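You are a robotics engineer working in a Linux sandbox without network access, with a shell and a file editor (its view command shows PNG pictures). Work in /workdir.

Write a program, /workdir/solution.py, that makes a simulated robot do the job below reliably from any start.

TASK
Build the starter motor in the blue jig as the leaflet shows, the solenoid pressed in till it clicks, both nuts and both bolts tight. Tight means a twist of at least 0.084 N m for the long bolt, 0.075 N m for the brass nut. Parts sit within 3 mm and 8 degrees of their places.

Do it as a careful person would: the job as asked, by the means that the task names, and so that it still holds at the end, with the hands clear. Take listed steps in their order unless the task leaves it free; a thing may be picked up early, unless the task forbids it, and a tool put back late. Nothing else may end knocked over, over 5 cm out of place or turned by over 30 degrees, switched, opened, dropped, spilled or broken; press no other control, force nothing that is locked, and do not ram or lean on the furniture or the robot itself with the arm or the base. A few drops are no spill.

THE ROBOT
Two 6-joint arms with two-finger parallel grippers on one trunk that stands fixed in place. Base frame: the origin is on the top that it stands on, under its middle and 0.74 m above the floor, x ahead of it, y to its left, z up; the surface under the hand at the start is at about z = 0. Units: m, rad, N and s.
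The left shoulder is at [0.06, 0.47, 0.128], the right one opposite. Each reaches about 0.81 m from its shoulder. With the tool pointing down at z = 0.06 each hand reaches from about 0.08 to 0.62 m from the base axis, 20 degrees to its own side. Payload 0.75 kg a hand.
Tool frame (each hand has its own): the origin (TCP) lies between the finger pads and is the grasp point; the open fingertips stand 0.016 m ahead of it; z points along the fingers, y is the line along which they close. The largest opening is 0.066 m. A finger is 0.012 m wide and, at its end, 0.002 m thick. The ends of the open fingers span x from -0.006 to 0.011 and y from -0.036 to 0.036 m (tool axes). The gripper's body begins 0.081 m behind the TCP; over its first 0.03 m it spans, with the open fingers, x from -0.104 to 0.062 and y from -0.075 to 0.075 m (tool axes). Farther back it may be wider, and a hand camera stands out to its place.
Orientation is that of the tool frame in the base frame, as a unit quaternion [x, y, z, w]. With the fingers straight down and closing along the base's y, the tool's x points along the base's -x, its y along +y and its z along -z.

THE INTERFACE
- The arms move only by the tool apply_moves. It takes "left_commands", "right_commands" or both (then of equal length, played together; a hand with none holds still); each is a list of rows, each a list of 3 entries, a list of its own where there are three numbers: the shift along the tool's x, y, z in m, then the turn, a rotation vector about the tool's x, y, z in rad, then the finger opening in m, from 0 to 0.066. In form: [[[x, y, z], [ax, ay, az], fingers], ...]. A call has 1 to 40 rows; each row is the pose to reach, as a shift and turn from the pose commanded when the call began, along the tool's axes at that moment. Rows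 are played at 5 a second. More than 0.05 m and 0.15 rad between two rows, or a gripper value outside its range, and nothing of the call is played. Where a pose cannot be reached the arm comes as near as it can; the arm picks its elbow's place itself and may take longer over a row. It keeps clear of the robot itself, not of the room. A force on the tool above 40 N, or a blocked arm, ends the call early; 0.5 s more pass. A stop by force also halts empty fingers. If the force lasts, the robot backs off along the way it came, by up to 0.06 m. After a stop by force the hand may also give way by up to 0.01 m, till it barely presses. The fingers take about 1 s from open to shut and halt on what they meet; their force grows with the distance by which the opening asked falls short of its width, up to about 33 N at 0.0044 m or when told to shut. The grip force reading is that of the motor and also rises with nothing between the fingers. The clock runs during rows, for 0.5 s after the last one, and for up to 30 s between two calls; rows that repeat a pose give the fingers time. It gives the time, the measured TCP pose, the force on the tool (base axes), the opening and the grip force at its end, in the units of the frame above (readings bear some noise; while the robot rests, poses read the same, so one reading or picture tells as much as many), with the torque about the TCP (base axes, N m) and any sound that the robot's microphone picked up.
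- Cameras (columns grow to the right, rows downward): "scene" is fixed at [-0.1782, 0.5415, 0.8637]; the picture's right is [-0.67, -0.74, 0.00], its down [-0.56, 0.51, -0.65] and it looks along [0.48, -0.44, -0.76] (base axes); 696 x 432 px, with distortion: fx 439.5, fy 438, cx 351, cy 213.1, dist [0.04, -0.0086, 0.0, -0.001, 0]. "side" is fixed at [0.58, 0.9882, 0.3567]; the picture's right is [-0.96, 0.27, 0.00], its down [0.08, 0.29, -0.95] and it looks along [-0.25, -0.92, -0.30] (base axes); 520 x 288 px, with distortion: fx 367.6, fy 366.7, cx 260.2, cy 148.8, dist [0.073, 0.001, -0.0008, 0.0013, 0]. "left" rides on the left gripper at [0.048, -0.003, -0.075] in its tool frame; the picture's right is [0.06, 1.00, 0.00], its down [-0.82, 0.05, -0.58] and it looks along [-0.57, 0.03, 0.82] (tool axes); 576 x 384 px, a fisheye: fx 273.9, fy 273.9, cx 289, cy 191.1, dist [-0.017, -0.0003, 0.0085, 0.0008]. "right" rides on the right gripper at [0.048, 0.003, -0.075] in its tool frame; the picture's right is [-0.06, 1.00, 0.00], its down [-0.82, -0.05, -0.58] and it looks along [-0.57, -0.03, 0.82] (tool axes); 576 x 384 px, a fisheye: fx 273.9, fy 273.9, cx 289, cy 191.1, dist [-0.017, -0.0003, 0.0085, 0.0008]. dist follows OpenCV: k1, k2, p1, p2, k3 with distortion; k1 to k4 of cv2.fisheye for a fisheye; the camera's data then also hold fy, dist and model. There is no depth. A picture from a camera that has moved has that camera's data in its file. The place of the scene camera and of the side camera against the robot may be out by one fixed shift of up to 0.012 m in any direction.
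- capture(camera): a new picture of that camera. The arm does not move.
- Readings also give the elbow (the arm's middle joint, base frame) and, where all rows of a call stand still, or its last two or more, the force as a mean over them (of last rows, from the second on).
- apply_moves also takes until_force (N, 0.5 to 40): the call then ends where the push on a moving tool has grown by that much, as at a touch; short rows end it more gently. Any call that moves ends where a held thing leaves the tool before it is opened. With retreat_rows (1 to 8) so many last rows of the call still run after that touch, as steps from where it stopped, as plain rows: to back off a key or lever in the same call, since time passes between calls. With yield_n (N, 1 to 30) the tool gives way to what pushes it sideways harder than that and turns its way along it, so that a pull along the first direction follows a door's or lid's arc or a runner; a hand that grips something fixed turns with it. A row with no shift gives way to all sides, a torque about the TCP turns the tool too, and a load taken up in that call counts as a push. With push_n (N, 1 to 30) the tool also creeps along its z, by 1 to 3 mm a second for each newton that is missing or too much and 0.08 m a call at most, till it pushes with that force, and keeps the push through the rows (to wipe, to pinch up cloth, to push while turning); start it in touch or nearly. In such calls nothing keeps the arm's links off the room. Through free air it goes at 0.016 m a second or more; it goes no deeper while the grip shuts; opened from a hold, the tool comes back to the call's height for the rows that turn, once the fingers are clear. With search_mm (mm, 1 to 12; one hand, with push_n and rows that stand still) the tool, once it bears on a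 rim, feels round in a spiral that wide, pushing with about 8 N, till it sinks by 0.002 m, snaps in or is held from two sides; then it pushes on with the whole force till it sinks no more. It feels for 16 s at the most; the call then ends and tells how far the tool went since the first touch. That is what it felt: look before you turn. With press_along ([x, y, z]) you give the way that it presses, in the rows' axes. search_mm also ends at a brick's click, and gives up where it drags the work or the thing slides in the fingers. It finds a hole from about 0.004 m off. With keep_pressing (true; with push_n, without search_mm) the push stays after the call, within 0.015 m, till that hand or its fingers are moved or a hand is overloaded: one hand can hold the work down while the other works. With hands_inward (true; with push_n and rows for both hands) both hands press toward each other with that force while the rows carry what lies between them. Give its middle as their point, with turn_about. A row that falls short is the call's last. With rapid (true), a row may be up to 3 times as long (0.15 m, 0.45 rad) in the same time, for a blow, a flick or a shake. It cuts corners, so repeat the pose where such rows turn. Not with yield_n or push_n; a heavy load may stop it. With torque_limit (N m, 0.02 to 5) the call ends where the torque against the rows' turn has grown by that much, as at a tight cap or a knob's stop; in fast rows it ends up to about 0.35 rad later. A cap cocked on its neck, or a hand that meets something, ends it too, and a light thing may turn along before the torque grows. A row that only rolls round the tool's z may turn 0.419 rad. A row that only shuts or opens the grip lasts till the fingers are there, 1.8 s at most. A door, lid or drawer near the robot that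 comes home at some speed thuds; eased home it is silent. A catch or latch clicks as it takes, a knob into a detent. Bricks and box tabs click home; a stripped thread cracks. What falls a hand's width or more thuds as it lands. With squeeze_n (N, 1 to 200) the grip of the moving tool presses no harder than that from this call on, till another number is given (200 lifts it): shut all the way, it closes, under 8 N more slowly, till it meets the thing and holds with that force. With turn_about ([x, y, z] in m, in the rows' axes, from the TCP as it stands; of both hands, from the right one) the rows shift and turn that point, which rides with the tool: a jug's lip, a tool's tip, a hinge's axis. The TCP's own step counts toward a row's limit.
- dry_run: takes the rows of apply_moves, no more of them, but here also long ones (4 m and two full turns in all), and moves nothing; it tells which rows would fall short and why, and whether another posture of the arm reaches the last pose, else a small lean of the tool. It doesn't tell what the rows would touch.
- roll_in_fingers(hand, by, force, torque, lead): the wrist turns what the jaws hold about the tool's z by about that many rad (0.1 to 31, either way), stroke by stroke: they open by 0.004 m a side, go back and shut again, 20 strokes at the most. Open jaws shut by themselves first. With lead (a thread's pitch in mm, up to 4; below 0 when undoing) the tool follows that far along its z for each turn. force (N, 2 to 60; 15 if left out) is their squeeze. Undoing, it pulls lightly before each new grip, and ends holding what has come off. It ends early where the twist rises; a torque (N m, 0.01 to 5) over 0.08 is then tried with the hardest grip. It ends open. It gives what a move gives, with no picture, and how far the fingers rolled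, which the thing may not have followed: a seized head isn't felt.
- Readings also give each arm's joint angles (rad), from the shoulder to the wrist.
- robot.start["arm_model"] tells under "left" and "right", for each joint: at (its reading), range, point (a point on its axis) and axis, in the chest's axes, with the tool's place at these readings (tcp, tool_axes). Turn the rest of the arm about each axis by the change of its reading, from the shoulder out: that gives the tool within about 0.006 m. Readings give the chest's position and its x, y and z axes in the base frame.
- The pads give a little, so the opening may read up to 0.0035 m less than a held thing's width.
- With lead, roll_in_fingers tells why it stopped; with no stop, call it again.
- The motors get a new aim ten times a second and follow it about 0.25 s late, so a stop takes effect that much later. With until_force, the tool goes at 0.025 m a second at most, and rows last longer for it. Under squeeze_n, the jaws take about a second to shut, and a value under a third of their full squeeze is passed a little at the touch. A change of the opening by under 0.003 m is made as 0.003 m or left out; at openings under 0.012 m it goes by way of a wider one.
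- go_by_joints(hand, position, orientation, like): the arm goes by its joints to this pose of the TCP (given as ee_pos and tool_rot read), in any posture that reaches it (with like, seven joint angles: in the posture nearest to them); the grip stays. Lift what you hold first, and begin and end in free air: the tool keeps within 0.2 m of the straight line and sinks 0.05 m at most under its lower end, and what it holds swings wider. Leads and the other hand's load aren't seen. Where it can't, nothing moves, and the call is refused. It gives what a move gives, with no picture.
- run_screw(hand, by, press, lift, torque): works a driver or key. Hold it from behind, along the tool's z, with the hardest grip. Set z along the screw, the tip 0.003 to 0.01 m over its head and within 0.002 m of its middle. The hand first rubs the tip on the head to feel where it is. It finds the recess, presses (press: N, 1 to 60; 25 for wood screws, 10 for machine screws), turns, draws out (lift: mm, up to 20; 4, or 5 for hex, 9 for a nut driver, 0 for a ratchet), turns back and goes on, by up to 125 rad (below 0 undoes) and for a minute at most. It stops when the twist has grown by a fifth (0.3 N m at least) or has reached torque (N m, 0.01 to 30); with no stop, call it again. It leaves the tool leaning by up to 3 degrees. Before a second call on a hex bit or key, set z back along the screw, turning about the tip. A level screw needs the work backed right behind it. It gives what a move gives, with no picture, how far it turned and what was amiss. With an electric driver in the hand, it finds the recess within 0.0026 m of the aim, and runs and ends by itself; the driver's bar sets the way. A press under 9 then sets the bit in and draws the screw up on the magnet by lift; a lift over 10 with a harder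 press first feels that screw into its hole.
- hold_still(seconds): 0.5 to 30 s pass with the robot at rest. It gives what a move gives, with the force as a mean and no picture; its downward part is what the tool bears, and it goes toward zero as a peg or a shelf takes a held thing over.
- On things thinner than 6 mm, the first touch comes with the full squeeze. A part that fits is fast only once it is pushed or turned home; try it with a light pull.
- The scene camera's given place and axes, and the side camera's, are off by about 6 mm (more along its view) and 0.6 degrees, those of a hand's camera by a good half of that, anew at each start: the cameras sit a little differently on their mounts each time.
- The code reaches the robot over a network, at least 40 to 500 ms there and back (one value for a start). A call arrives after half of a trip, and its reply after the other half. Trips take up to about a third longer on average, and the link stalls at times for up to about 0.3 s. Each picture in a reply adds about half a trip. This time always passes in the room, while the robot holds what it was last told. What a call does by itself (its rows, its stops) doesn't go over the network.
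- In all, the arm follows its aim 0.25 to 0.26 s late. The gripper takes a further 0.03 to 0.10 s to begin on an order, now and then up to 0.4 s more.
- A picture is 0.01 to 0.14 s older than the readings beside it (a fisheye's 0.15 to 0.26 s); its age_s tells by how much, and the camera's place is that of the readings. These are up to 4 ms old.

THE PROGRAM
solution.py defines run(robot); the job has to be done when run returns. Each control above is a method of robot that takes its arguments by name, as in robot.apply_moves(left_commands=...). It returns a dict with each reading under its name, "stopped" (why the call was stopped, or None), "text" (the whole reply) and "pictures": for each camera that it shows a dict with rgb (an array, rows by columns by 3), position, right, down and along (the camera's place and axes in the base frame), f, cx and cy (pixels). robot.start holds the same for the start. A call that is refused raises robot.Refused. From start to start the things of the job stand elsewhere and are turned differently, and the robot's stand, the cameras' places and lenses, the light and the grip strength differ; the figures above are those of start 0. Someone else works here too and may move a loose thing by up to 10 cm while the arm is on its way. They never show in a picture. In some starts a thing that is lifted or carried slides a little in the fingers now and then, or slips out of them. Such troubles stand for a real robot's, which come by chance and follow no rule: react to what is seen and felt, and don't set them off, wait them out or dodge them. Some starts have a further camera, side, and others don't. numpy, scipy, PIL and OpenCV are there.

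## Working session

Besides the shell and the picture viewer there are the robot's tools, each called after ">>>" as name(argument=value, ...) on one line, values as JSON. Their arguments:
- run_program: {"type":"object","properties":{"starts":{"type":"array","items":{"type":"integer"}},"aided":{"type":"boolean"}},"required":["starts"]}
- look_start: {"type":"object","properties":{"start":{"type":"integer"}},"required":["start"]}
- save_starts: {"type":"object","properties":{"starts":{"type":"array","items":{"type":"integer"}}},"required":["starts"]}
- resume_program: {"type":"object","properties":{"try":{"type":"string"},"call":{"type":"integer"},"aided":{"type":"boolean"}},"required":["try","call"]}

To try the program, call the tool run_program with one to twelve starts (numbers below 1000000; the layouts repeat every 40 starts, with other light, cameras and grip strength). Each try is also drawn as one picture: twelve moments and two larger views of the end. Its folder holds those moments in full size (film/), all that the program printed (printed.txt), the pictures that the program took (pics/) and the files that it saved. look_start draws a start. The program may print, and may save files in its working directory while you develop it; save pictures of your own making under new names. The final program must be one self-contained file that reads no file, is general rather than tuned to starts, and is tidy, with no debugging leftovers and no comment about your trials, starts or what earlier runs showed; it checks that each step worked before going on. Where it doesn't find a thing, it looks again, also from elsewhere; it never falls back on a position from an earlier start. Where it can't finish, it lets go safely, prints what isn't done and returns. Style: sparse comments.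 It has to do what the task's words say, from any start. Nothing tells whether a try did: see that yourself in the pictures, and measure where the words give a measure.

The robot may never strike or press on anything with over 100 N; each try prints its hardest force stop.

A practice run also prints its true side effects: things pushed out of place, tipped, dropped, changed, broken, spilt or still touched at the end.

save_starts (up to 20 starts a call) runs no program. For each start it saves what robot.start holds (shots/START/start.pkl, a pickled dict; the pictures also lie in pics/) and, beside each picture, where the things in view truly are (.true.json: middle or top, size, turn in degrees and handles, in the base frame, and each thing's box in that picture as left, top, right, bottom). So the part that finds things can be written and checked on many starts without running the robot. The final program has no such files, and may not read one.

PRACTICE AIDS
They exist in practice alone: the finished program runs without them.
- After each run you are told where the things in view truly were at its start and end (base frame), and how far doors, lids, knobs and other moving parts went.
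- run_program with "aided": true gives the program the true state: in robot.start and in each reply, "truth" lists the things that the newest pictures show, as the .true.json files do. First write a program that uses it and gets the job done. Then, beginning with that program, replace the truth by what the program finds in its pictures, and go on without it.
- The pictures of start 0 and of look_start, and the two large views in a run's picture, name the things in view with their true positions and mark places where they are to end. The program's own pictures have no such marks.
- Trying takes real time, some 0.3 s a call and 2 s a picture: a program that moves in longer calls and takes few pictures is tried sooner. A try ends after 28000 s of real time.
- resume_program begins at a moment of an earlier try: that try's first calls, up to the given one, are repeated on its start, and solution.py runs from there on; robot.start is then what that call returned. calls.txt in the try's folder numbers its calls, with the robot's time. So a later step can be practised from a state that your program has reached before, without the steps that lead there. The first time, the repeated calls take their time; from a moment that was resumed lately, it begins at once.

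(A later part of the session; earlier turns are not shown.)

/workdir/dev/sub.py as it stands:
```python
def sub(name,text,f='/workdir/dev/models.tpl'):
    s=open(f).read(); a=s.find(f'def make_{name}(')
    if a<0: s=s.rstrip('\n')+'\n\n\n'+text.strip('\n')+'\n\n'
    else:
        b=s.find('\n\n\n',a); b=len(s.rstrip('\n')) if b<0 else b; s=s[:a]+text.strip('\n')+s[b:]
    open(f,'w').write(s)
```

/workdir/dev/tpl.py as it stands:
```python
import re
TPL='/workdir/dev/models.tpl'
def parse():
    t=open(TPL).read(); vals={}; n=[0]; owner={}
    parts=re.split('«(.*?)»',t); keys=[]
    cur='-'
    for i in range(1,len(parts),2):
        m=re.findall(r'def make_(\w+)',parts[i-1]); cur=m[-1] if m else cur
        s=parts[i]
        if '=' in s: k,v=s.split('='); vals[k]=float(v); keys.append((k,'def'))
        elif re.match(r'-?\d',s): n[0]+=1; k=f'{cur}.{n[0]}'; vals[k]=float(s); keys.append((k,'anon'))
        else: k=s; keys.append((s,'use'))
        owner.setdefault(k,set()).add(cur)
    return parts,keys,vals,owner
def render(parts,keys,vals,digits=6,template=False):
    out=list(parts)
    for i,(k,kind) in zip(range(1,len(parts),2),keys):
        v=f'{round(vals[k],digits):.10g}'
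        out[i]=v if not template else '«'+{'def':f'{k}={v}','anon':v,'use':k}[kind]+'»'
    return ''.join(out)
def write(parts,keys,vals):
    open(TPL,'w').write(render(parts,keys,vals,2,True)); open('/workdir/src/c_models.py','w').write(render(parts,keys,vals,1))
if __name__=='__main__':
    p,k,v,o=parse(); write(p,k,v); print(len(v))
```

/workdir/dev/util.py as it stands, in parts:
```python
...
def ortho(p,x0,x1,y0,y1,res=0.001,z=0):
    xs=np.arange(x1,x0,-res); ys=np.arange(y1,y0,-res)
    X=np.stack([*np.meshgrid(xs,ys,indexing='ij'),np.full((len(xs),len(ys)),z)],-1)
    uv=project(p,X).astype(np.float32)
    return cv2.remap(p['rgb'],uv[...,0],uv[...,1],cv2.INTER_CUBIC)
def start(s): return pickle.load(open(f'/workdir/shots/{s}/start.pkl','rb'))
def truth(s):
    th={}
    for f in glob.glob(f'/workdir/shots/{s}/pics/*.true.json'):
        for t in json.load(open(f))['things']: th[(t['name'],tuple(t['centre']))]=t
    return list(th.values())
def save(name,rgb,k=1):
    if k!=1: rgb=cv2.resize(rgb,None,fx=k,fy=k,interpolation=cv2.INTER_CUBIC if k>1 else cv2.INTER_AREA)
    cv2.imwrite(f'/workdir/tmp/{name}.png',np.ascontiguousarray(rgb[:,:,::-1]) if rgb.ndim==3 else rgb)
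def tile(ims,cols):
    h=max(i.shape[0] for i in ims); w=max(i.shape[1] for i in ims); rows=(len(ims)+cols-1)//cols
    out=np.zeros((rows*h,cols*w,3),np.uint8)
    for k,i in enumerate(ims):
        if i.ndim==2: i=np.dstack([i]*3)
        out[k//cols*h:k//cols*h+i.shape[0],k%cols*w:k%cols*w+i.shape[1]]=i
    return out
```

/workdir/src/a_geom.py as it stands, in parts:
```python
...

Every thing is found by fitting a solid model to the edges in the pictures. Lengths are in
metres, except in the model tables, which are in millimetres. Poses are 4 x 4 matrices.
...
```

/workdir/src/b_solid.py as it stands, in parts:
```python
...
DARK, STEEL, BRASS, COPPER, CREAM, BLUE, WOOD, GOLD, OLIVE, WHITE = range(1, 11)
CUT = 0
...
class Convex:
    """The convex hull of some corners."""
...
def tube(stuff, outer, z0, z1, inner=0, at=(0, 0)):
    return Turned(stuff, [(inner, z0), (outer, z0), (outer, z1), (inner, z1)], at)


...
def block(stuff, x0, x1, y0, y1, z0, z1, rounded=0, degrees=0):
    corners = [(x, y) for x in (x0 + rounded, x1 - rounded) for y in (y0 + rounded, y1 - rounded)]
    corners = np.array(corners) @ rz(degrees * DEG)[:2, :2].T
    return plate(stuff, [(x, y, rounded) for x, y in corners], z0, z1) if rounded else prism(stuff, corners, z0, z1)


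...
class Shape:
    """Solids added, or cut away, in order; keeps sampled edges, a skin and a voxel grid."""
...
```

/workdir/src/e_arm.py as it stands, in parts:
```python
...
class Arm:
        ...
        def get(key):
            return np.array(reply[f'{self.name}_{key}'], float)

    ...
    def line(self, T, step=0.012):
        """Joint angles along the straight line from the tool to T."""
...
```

```bash
cd /workdir/dev; cat leaf.py; python3 -c "
from util import *
import collections
NAMES={'nose casting':'nose','pinion clutch':'pinion','ring gear':'ring','planet carrier':'carrier','planet gear':'planet','bearing plate':'bearing','armature':'armature','magnet barrel':'barrel','solenoid plunger':'plunger','brush plate':'brushes','brush cover':'cover','new solenoid':'solenoid','long bolt':'bolt'}
c=collections.Counter()
for s in range(40):
    T=truth(s)
    odd=[(NAMES.get(t['name'],t['name']),t['tilt'],t['foot_top_z']) for t in T if (t['tilt']>2 and t['name'] not in ('brush plate','new solenoid')) or (t['foot_top_z'][0]>0.006) or (t['name']=='brush plate' and t['tilt']!=8)]
    b=[t['centre'][:2] for t in T if t['name']=='long bolt']
    print(s,len(T),np.round(np.mean(b,0),2) if b else None,odd)
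"; ls ../runs/007_start10 ../runs/009_start10
```

```text
from util import *
fs=sorted(glob.glob('../runs/006_start10/pics/0[0-9][0-9]_*.png'))
fs=[f for f in fs if '/000' not in f]
b=np.array([0.535,0,0]); up=np.array([0.15,0,0.25]); up/=np.linalg.norm(up)
ys=np.repeat([0.17,0.10,0.04,-0.03,-0.09,-0.15],3)
out=[]
for f,y in zip(fs,ys):
    p=loadpic(f)
    c=p['position']; n=np.array([-up[2],0,up[0]]); d=ray(p,np.array([289,100.])); X0=c+d*((b-c)@n)/(d@n)
    u,v=np.meshgrid(np.arange(-0.05,0.05,0.00025),np.arange(-0.045,0.045,0.00025))
    X=X0+u[...,None]*[0,-1,0]-v[...,None]*up
    uv=project(p,X).astype(np.float32)
    out.append(cv2.remap(p['rgb'],uv[...,0],uv[...,1],cv2.INTER_CUBIC))
save('o',tile([out[i] for i in [0,3,6,1,4,7,2,5,8]],3))
save('o2',tile([out[i+9] for i in [0,3,6,1,4,7,2,5,8]],3))
0 16 [0.43 0.01] []
1 16 [ 0.46 -0.24] [('brushes', 1, [-0.001, 0.032])]
2 16 [ 0.46 -0.06] []
3 16 [ 0.46 -0.24] []
4 16 [ 0.48 -0.13] [('brushes', 12, [-0.016, 0.04])]
5 16 [ 0.47 -0.26] []
6 16 [ 0.42 -0.02] []
7 16 [ 0.49 -0.18] [('armature', 90, [-0.009, 0.053])]
8 16 [ 0.48 -0.21] []
9 16 [ 0.47 -0.19] []
10 16 [ 0.47 -0.22] [('brushes', 38, [-0.025, 0.057])]
11 16 [ 0.42 -0.17] [('pinion', 90, [-0.005, 0.045])]
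12 16 [ 0.46 -0.13] []
13 16 [ 0.45 -0.17] []
14 16 [ 0.47 -0.16] []
15 16 [ 0.46 -0.19] []
16 16 [ 0.47 -0.2 ] [('brushes', 11, [-0.015, 0.038])]
17 16 [ 0.42 -0.3 ] []
18 16 [ 0.47 -0.17] []
19 16 [ 0.46 -0.08] [('brushes', 10, [-0.016, 0.037])]
20 16 [ 0.48 -0.25] []
21 16 [ 0.49 -0.21] []
22 16 [ 0.47 -0.21] []
23 16 [ 0.49 -0.08] [('carrier', 75, [-0.024, 0.055])]
24 16 [ 0.48 -0.29] [('pinion', 90, [-0.005, 0.044]), ('carrier', 75, [-0.024, 0.054])]
25 16 [ 0.47 -0.24] []
26 16 [ 0.43 -0.22] [('armature', 90, [-0.004, 0.049])]
27 16 [ 0.47 -0.27] [('pinion', 90, [-0.008, 0.048])]
28 16 [ 0.41 -0.25] [('armature', 90, [-0.009, 0.053])]
29 16 [ 0.44 -0.28] []
30 16 [ 0.45 -0.18] [('brushes', 30, [-0.017, 0.055])]
31 16 [ 0.49 -0.24] []
32 16 [ 0.49 -0.23] [('armature', 90, [-0.009, 0.054])]
33 16 [ 0.49 -0.06] []
34 16 [ 0.47 -0.25] [('armature', 90, [-0.003, 0.048])]
35 16 [ 0.42 -0.28] []
36 16 [ 0.43 -0.2 ] []
37 16 [ 0.41 -0.26] [('pinion', 90, [-0.005, 0.044])]
38 16 [ 0.43 -0.12] [('pinion', 90, [-0.005, 0.044]), ('armature', 90, [-0.009, 0.053])]
39 16 [ 0.47 -0.27] [('brushes', 7, [-0.012, 0.033])]
../runs/007_start10:
calls.txt
film
film.png
log.pkl
pics
printed.txt
solution.py

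../runs/009_start10:
calls.txt
film
film.png
log.pkl
pics
printed.txt
solution.py
tr.pkl
```

```bash
cd /workdir/dev; python3 leaf.py; ls -la ../tmp/o.png ../tmp/o2.png
```

```text
-rw-r--r-- 1 agent agent 1547590 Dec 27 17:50 ../tmp/o.png
-rw-r--r-- 1 agent agent 1584139 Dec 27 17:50 ../tmp/o2.png
```

View /workdir/tmp/o.png

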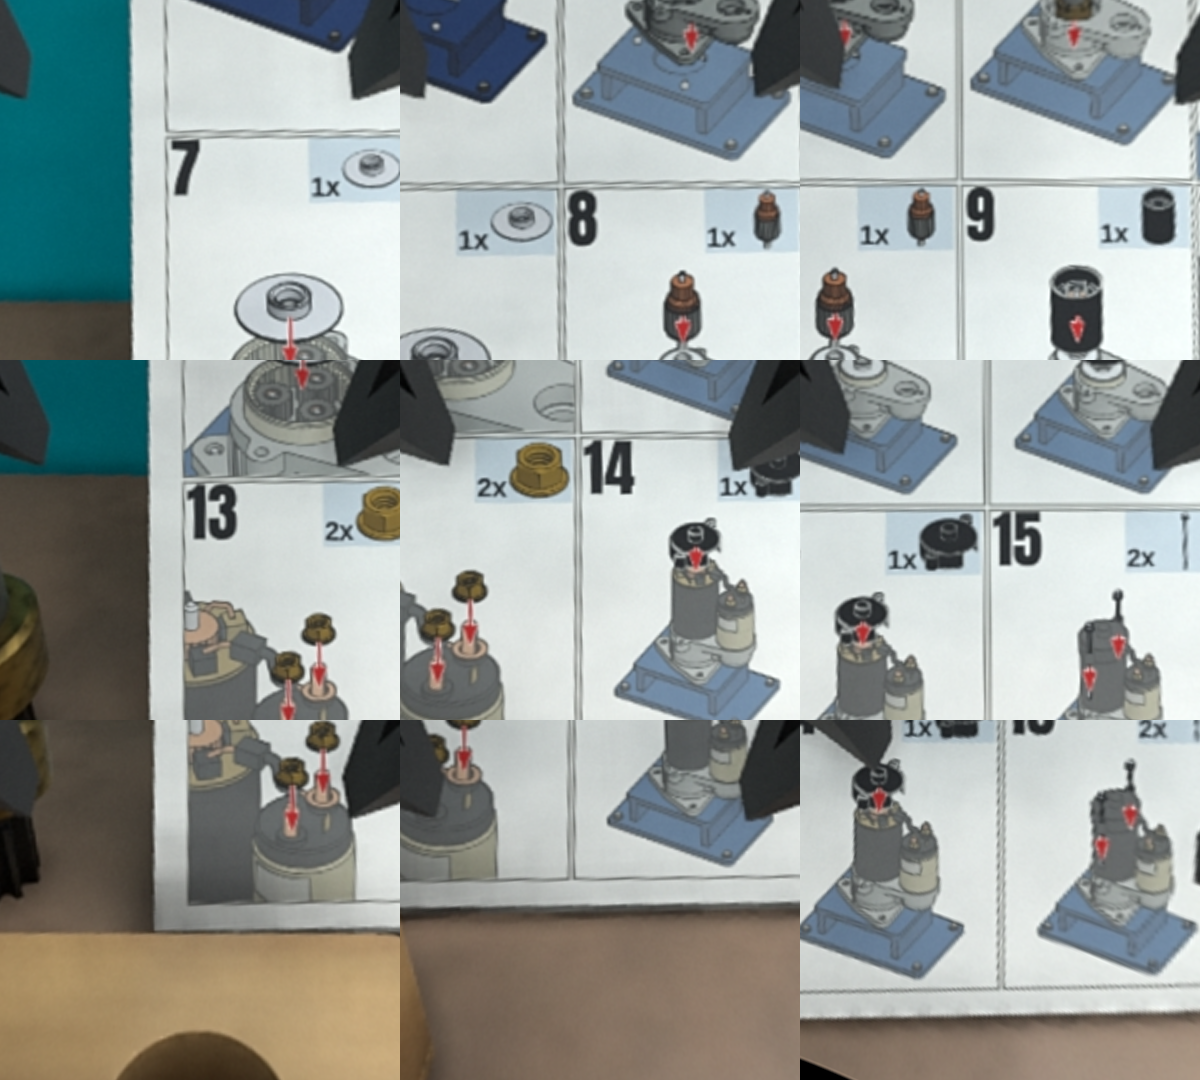

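View /workdir/tmp/o2.png

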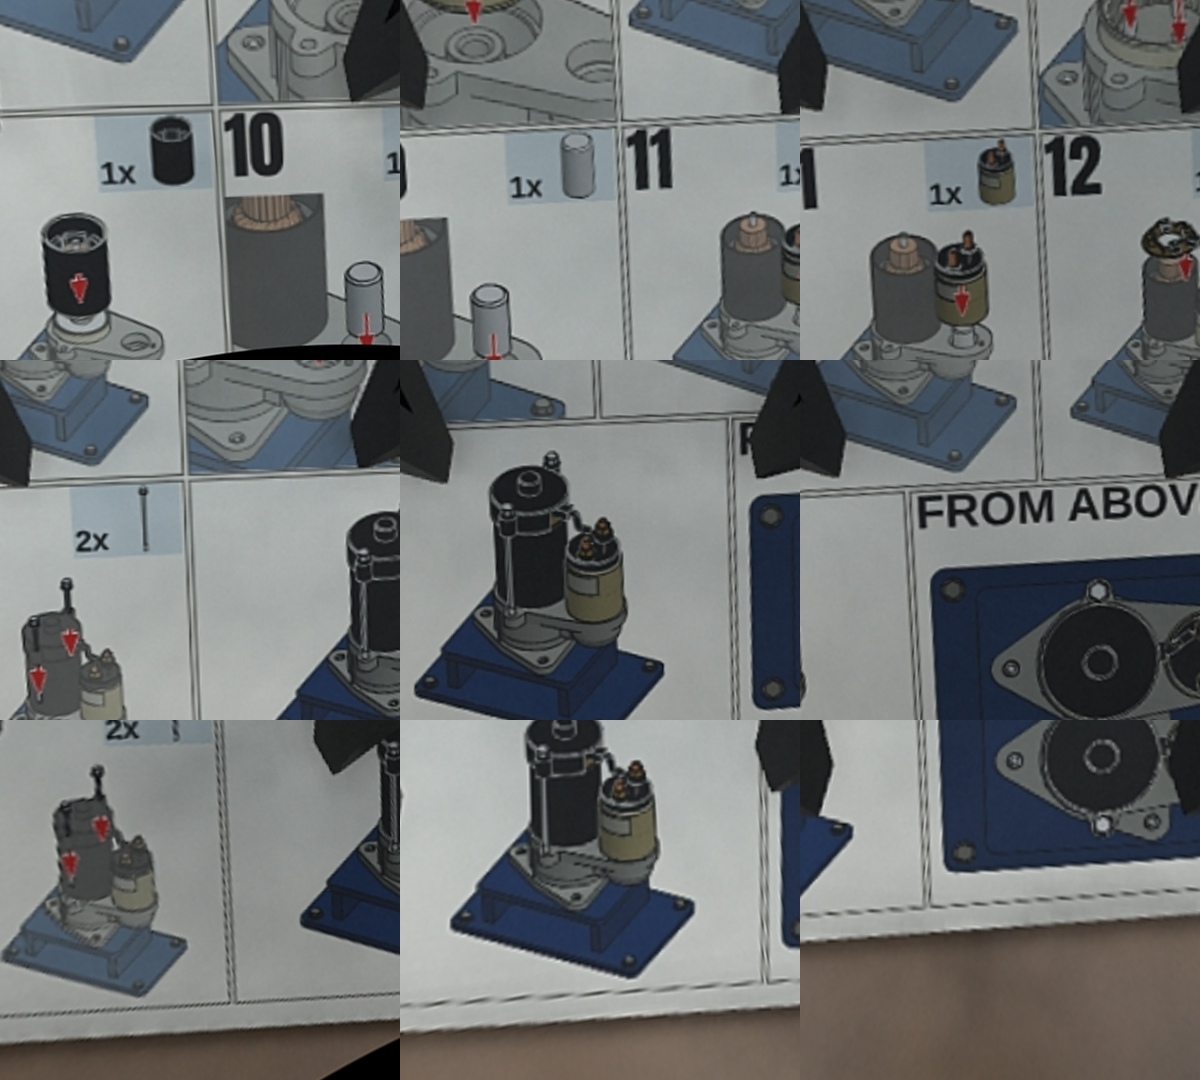

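```bash
cd /workdir/dev; python3 - <<'E'
from sub import sub
sub('rack','''
def make_rack():
    return Shape([block(WOOD, -«rkx=31», «rkx», -«rky=115», «rky», 0, «rkh=42»),
                  *[tube(CUT, r, 4, «rkh», at=(0, y)) for y, r in ((-«rkd=78», «13»), (0, «rkr=7»), («rkd», «rkr»))]], 4, 2)
''')
sub('pad','''
def make_pad():
    return Shape([block(WOOD, -«pdx=42», «pdx», -«pdy=32», «pdy», 0, «20»)], 3, 2)
''')
sub('stand','''
def make_stand():
    return Shape([block(WOOD, -«stx=48», «stx», -«sty=29», «sty», 0, «sth=35»),
                  *[tube(CUT, 3.5, 4, «sth», at=(x, 0)) for x in (-22, 22)]], 3, 1.5)


def make_leaflet():
    return Shape([Convex(WHITE, [(x, y, z) for x, z in ((0, 0), (155, 260), (175, 260), (175, 0)) for y in (-200, 200)])], 20, 8)
''')
E
python3 tpl.py; tail -25 ../src/c_models.py; cat ../runs/009_start10/calls.txt | head -8; cat ../tmp/lay2.py | head -30
```

```text
219
    return Shape([block(DARK, -24, 24, -78, 78, -112, -80), block(DARK, -30, 30, -32, 32, -260, -112),
                  block(DARK, 24, 64, -14, 14, -100, -66), block(DARK, -106, -30, -42, 42, -150, -104)], 12, 4)


def make_rack():
    return Shape([block(WOOD, -31, 31, -115, 115, 0, 42),
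                  *[tube(CUT, r, 4, 42, at=(0, y)) for y, r in ((-78, 13), (0, 7), (78, 7))]], 4, 2)


def make_pad():
    return Shape([block(WOOD, -42, 42, -32, 32, 0, 20)], 3, 2)


def make_stand():
    return Shape([block(WOOD, -48, 48, -29, 29, 0, 35),
                  *[tube(CUT, 3.5, 4, 35, at=(x, 0)) for x in (-22, 22)]], 3, 1.5)


def make_leaflet():
    return Shape([Convex(WHITE, [(x, y, z) for x, z in ((0, 0), (155, 260), (175, 260), (175, 0)) for y in (-200, 200)])], 20, 8)


@functools.cache
def shape_of(name):
    return globals()['make_' + name]()
1 2.6 s apply_moves
2 5.2 s apply_moves
3 7.4 s apply_moves
4 8.6 s apply_moves
5 8.7 s capture
6 9.7 s apply_moves
7 11.3 s apply_moves
8 12.6 s apply_moves
import json,glob,pickle,numpy as np,collections
import matplotlib
```

```bash
cd /workdir/dev; python3 - <<'E'
from util import *
ims=[]
for s in (0,1,2,5,7,10,17,19,24,30,34,38):
    p=start(s)['pictures']['scene']; im=ortho(p,-0.1,0.95,-0.8,0.8,0.004); im=np.ascontiguousarray(im)
    for x in (0.7,0.8): cv2.line(im,(0,int((0.95-x)/0.004)),(400,int((0.95-x)/0.004)),(255,255,0),1)
    cv2.putText(im,str(s),(5,255),0,0.6,(255,0,0),2); ims.append(im)
save('o',tile(ims,3))
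E
```

```text
(no output)
```

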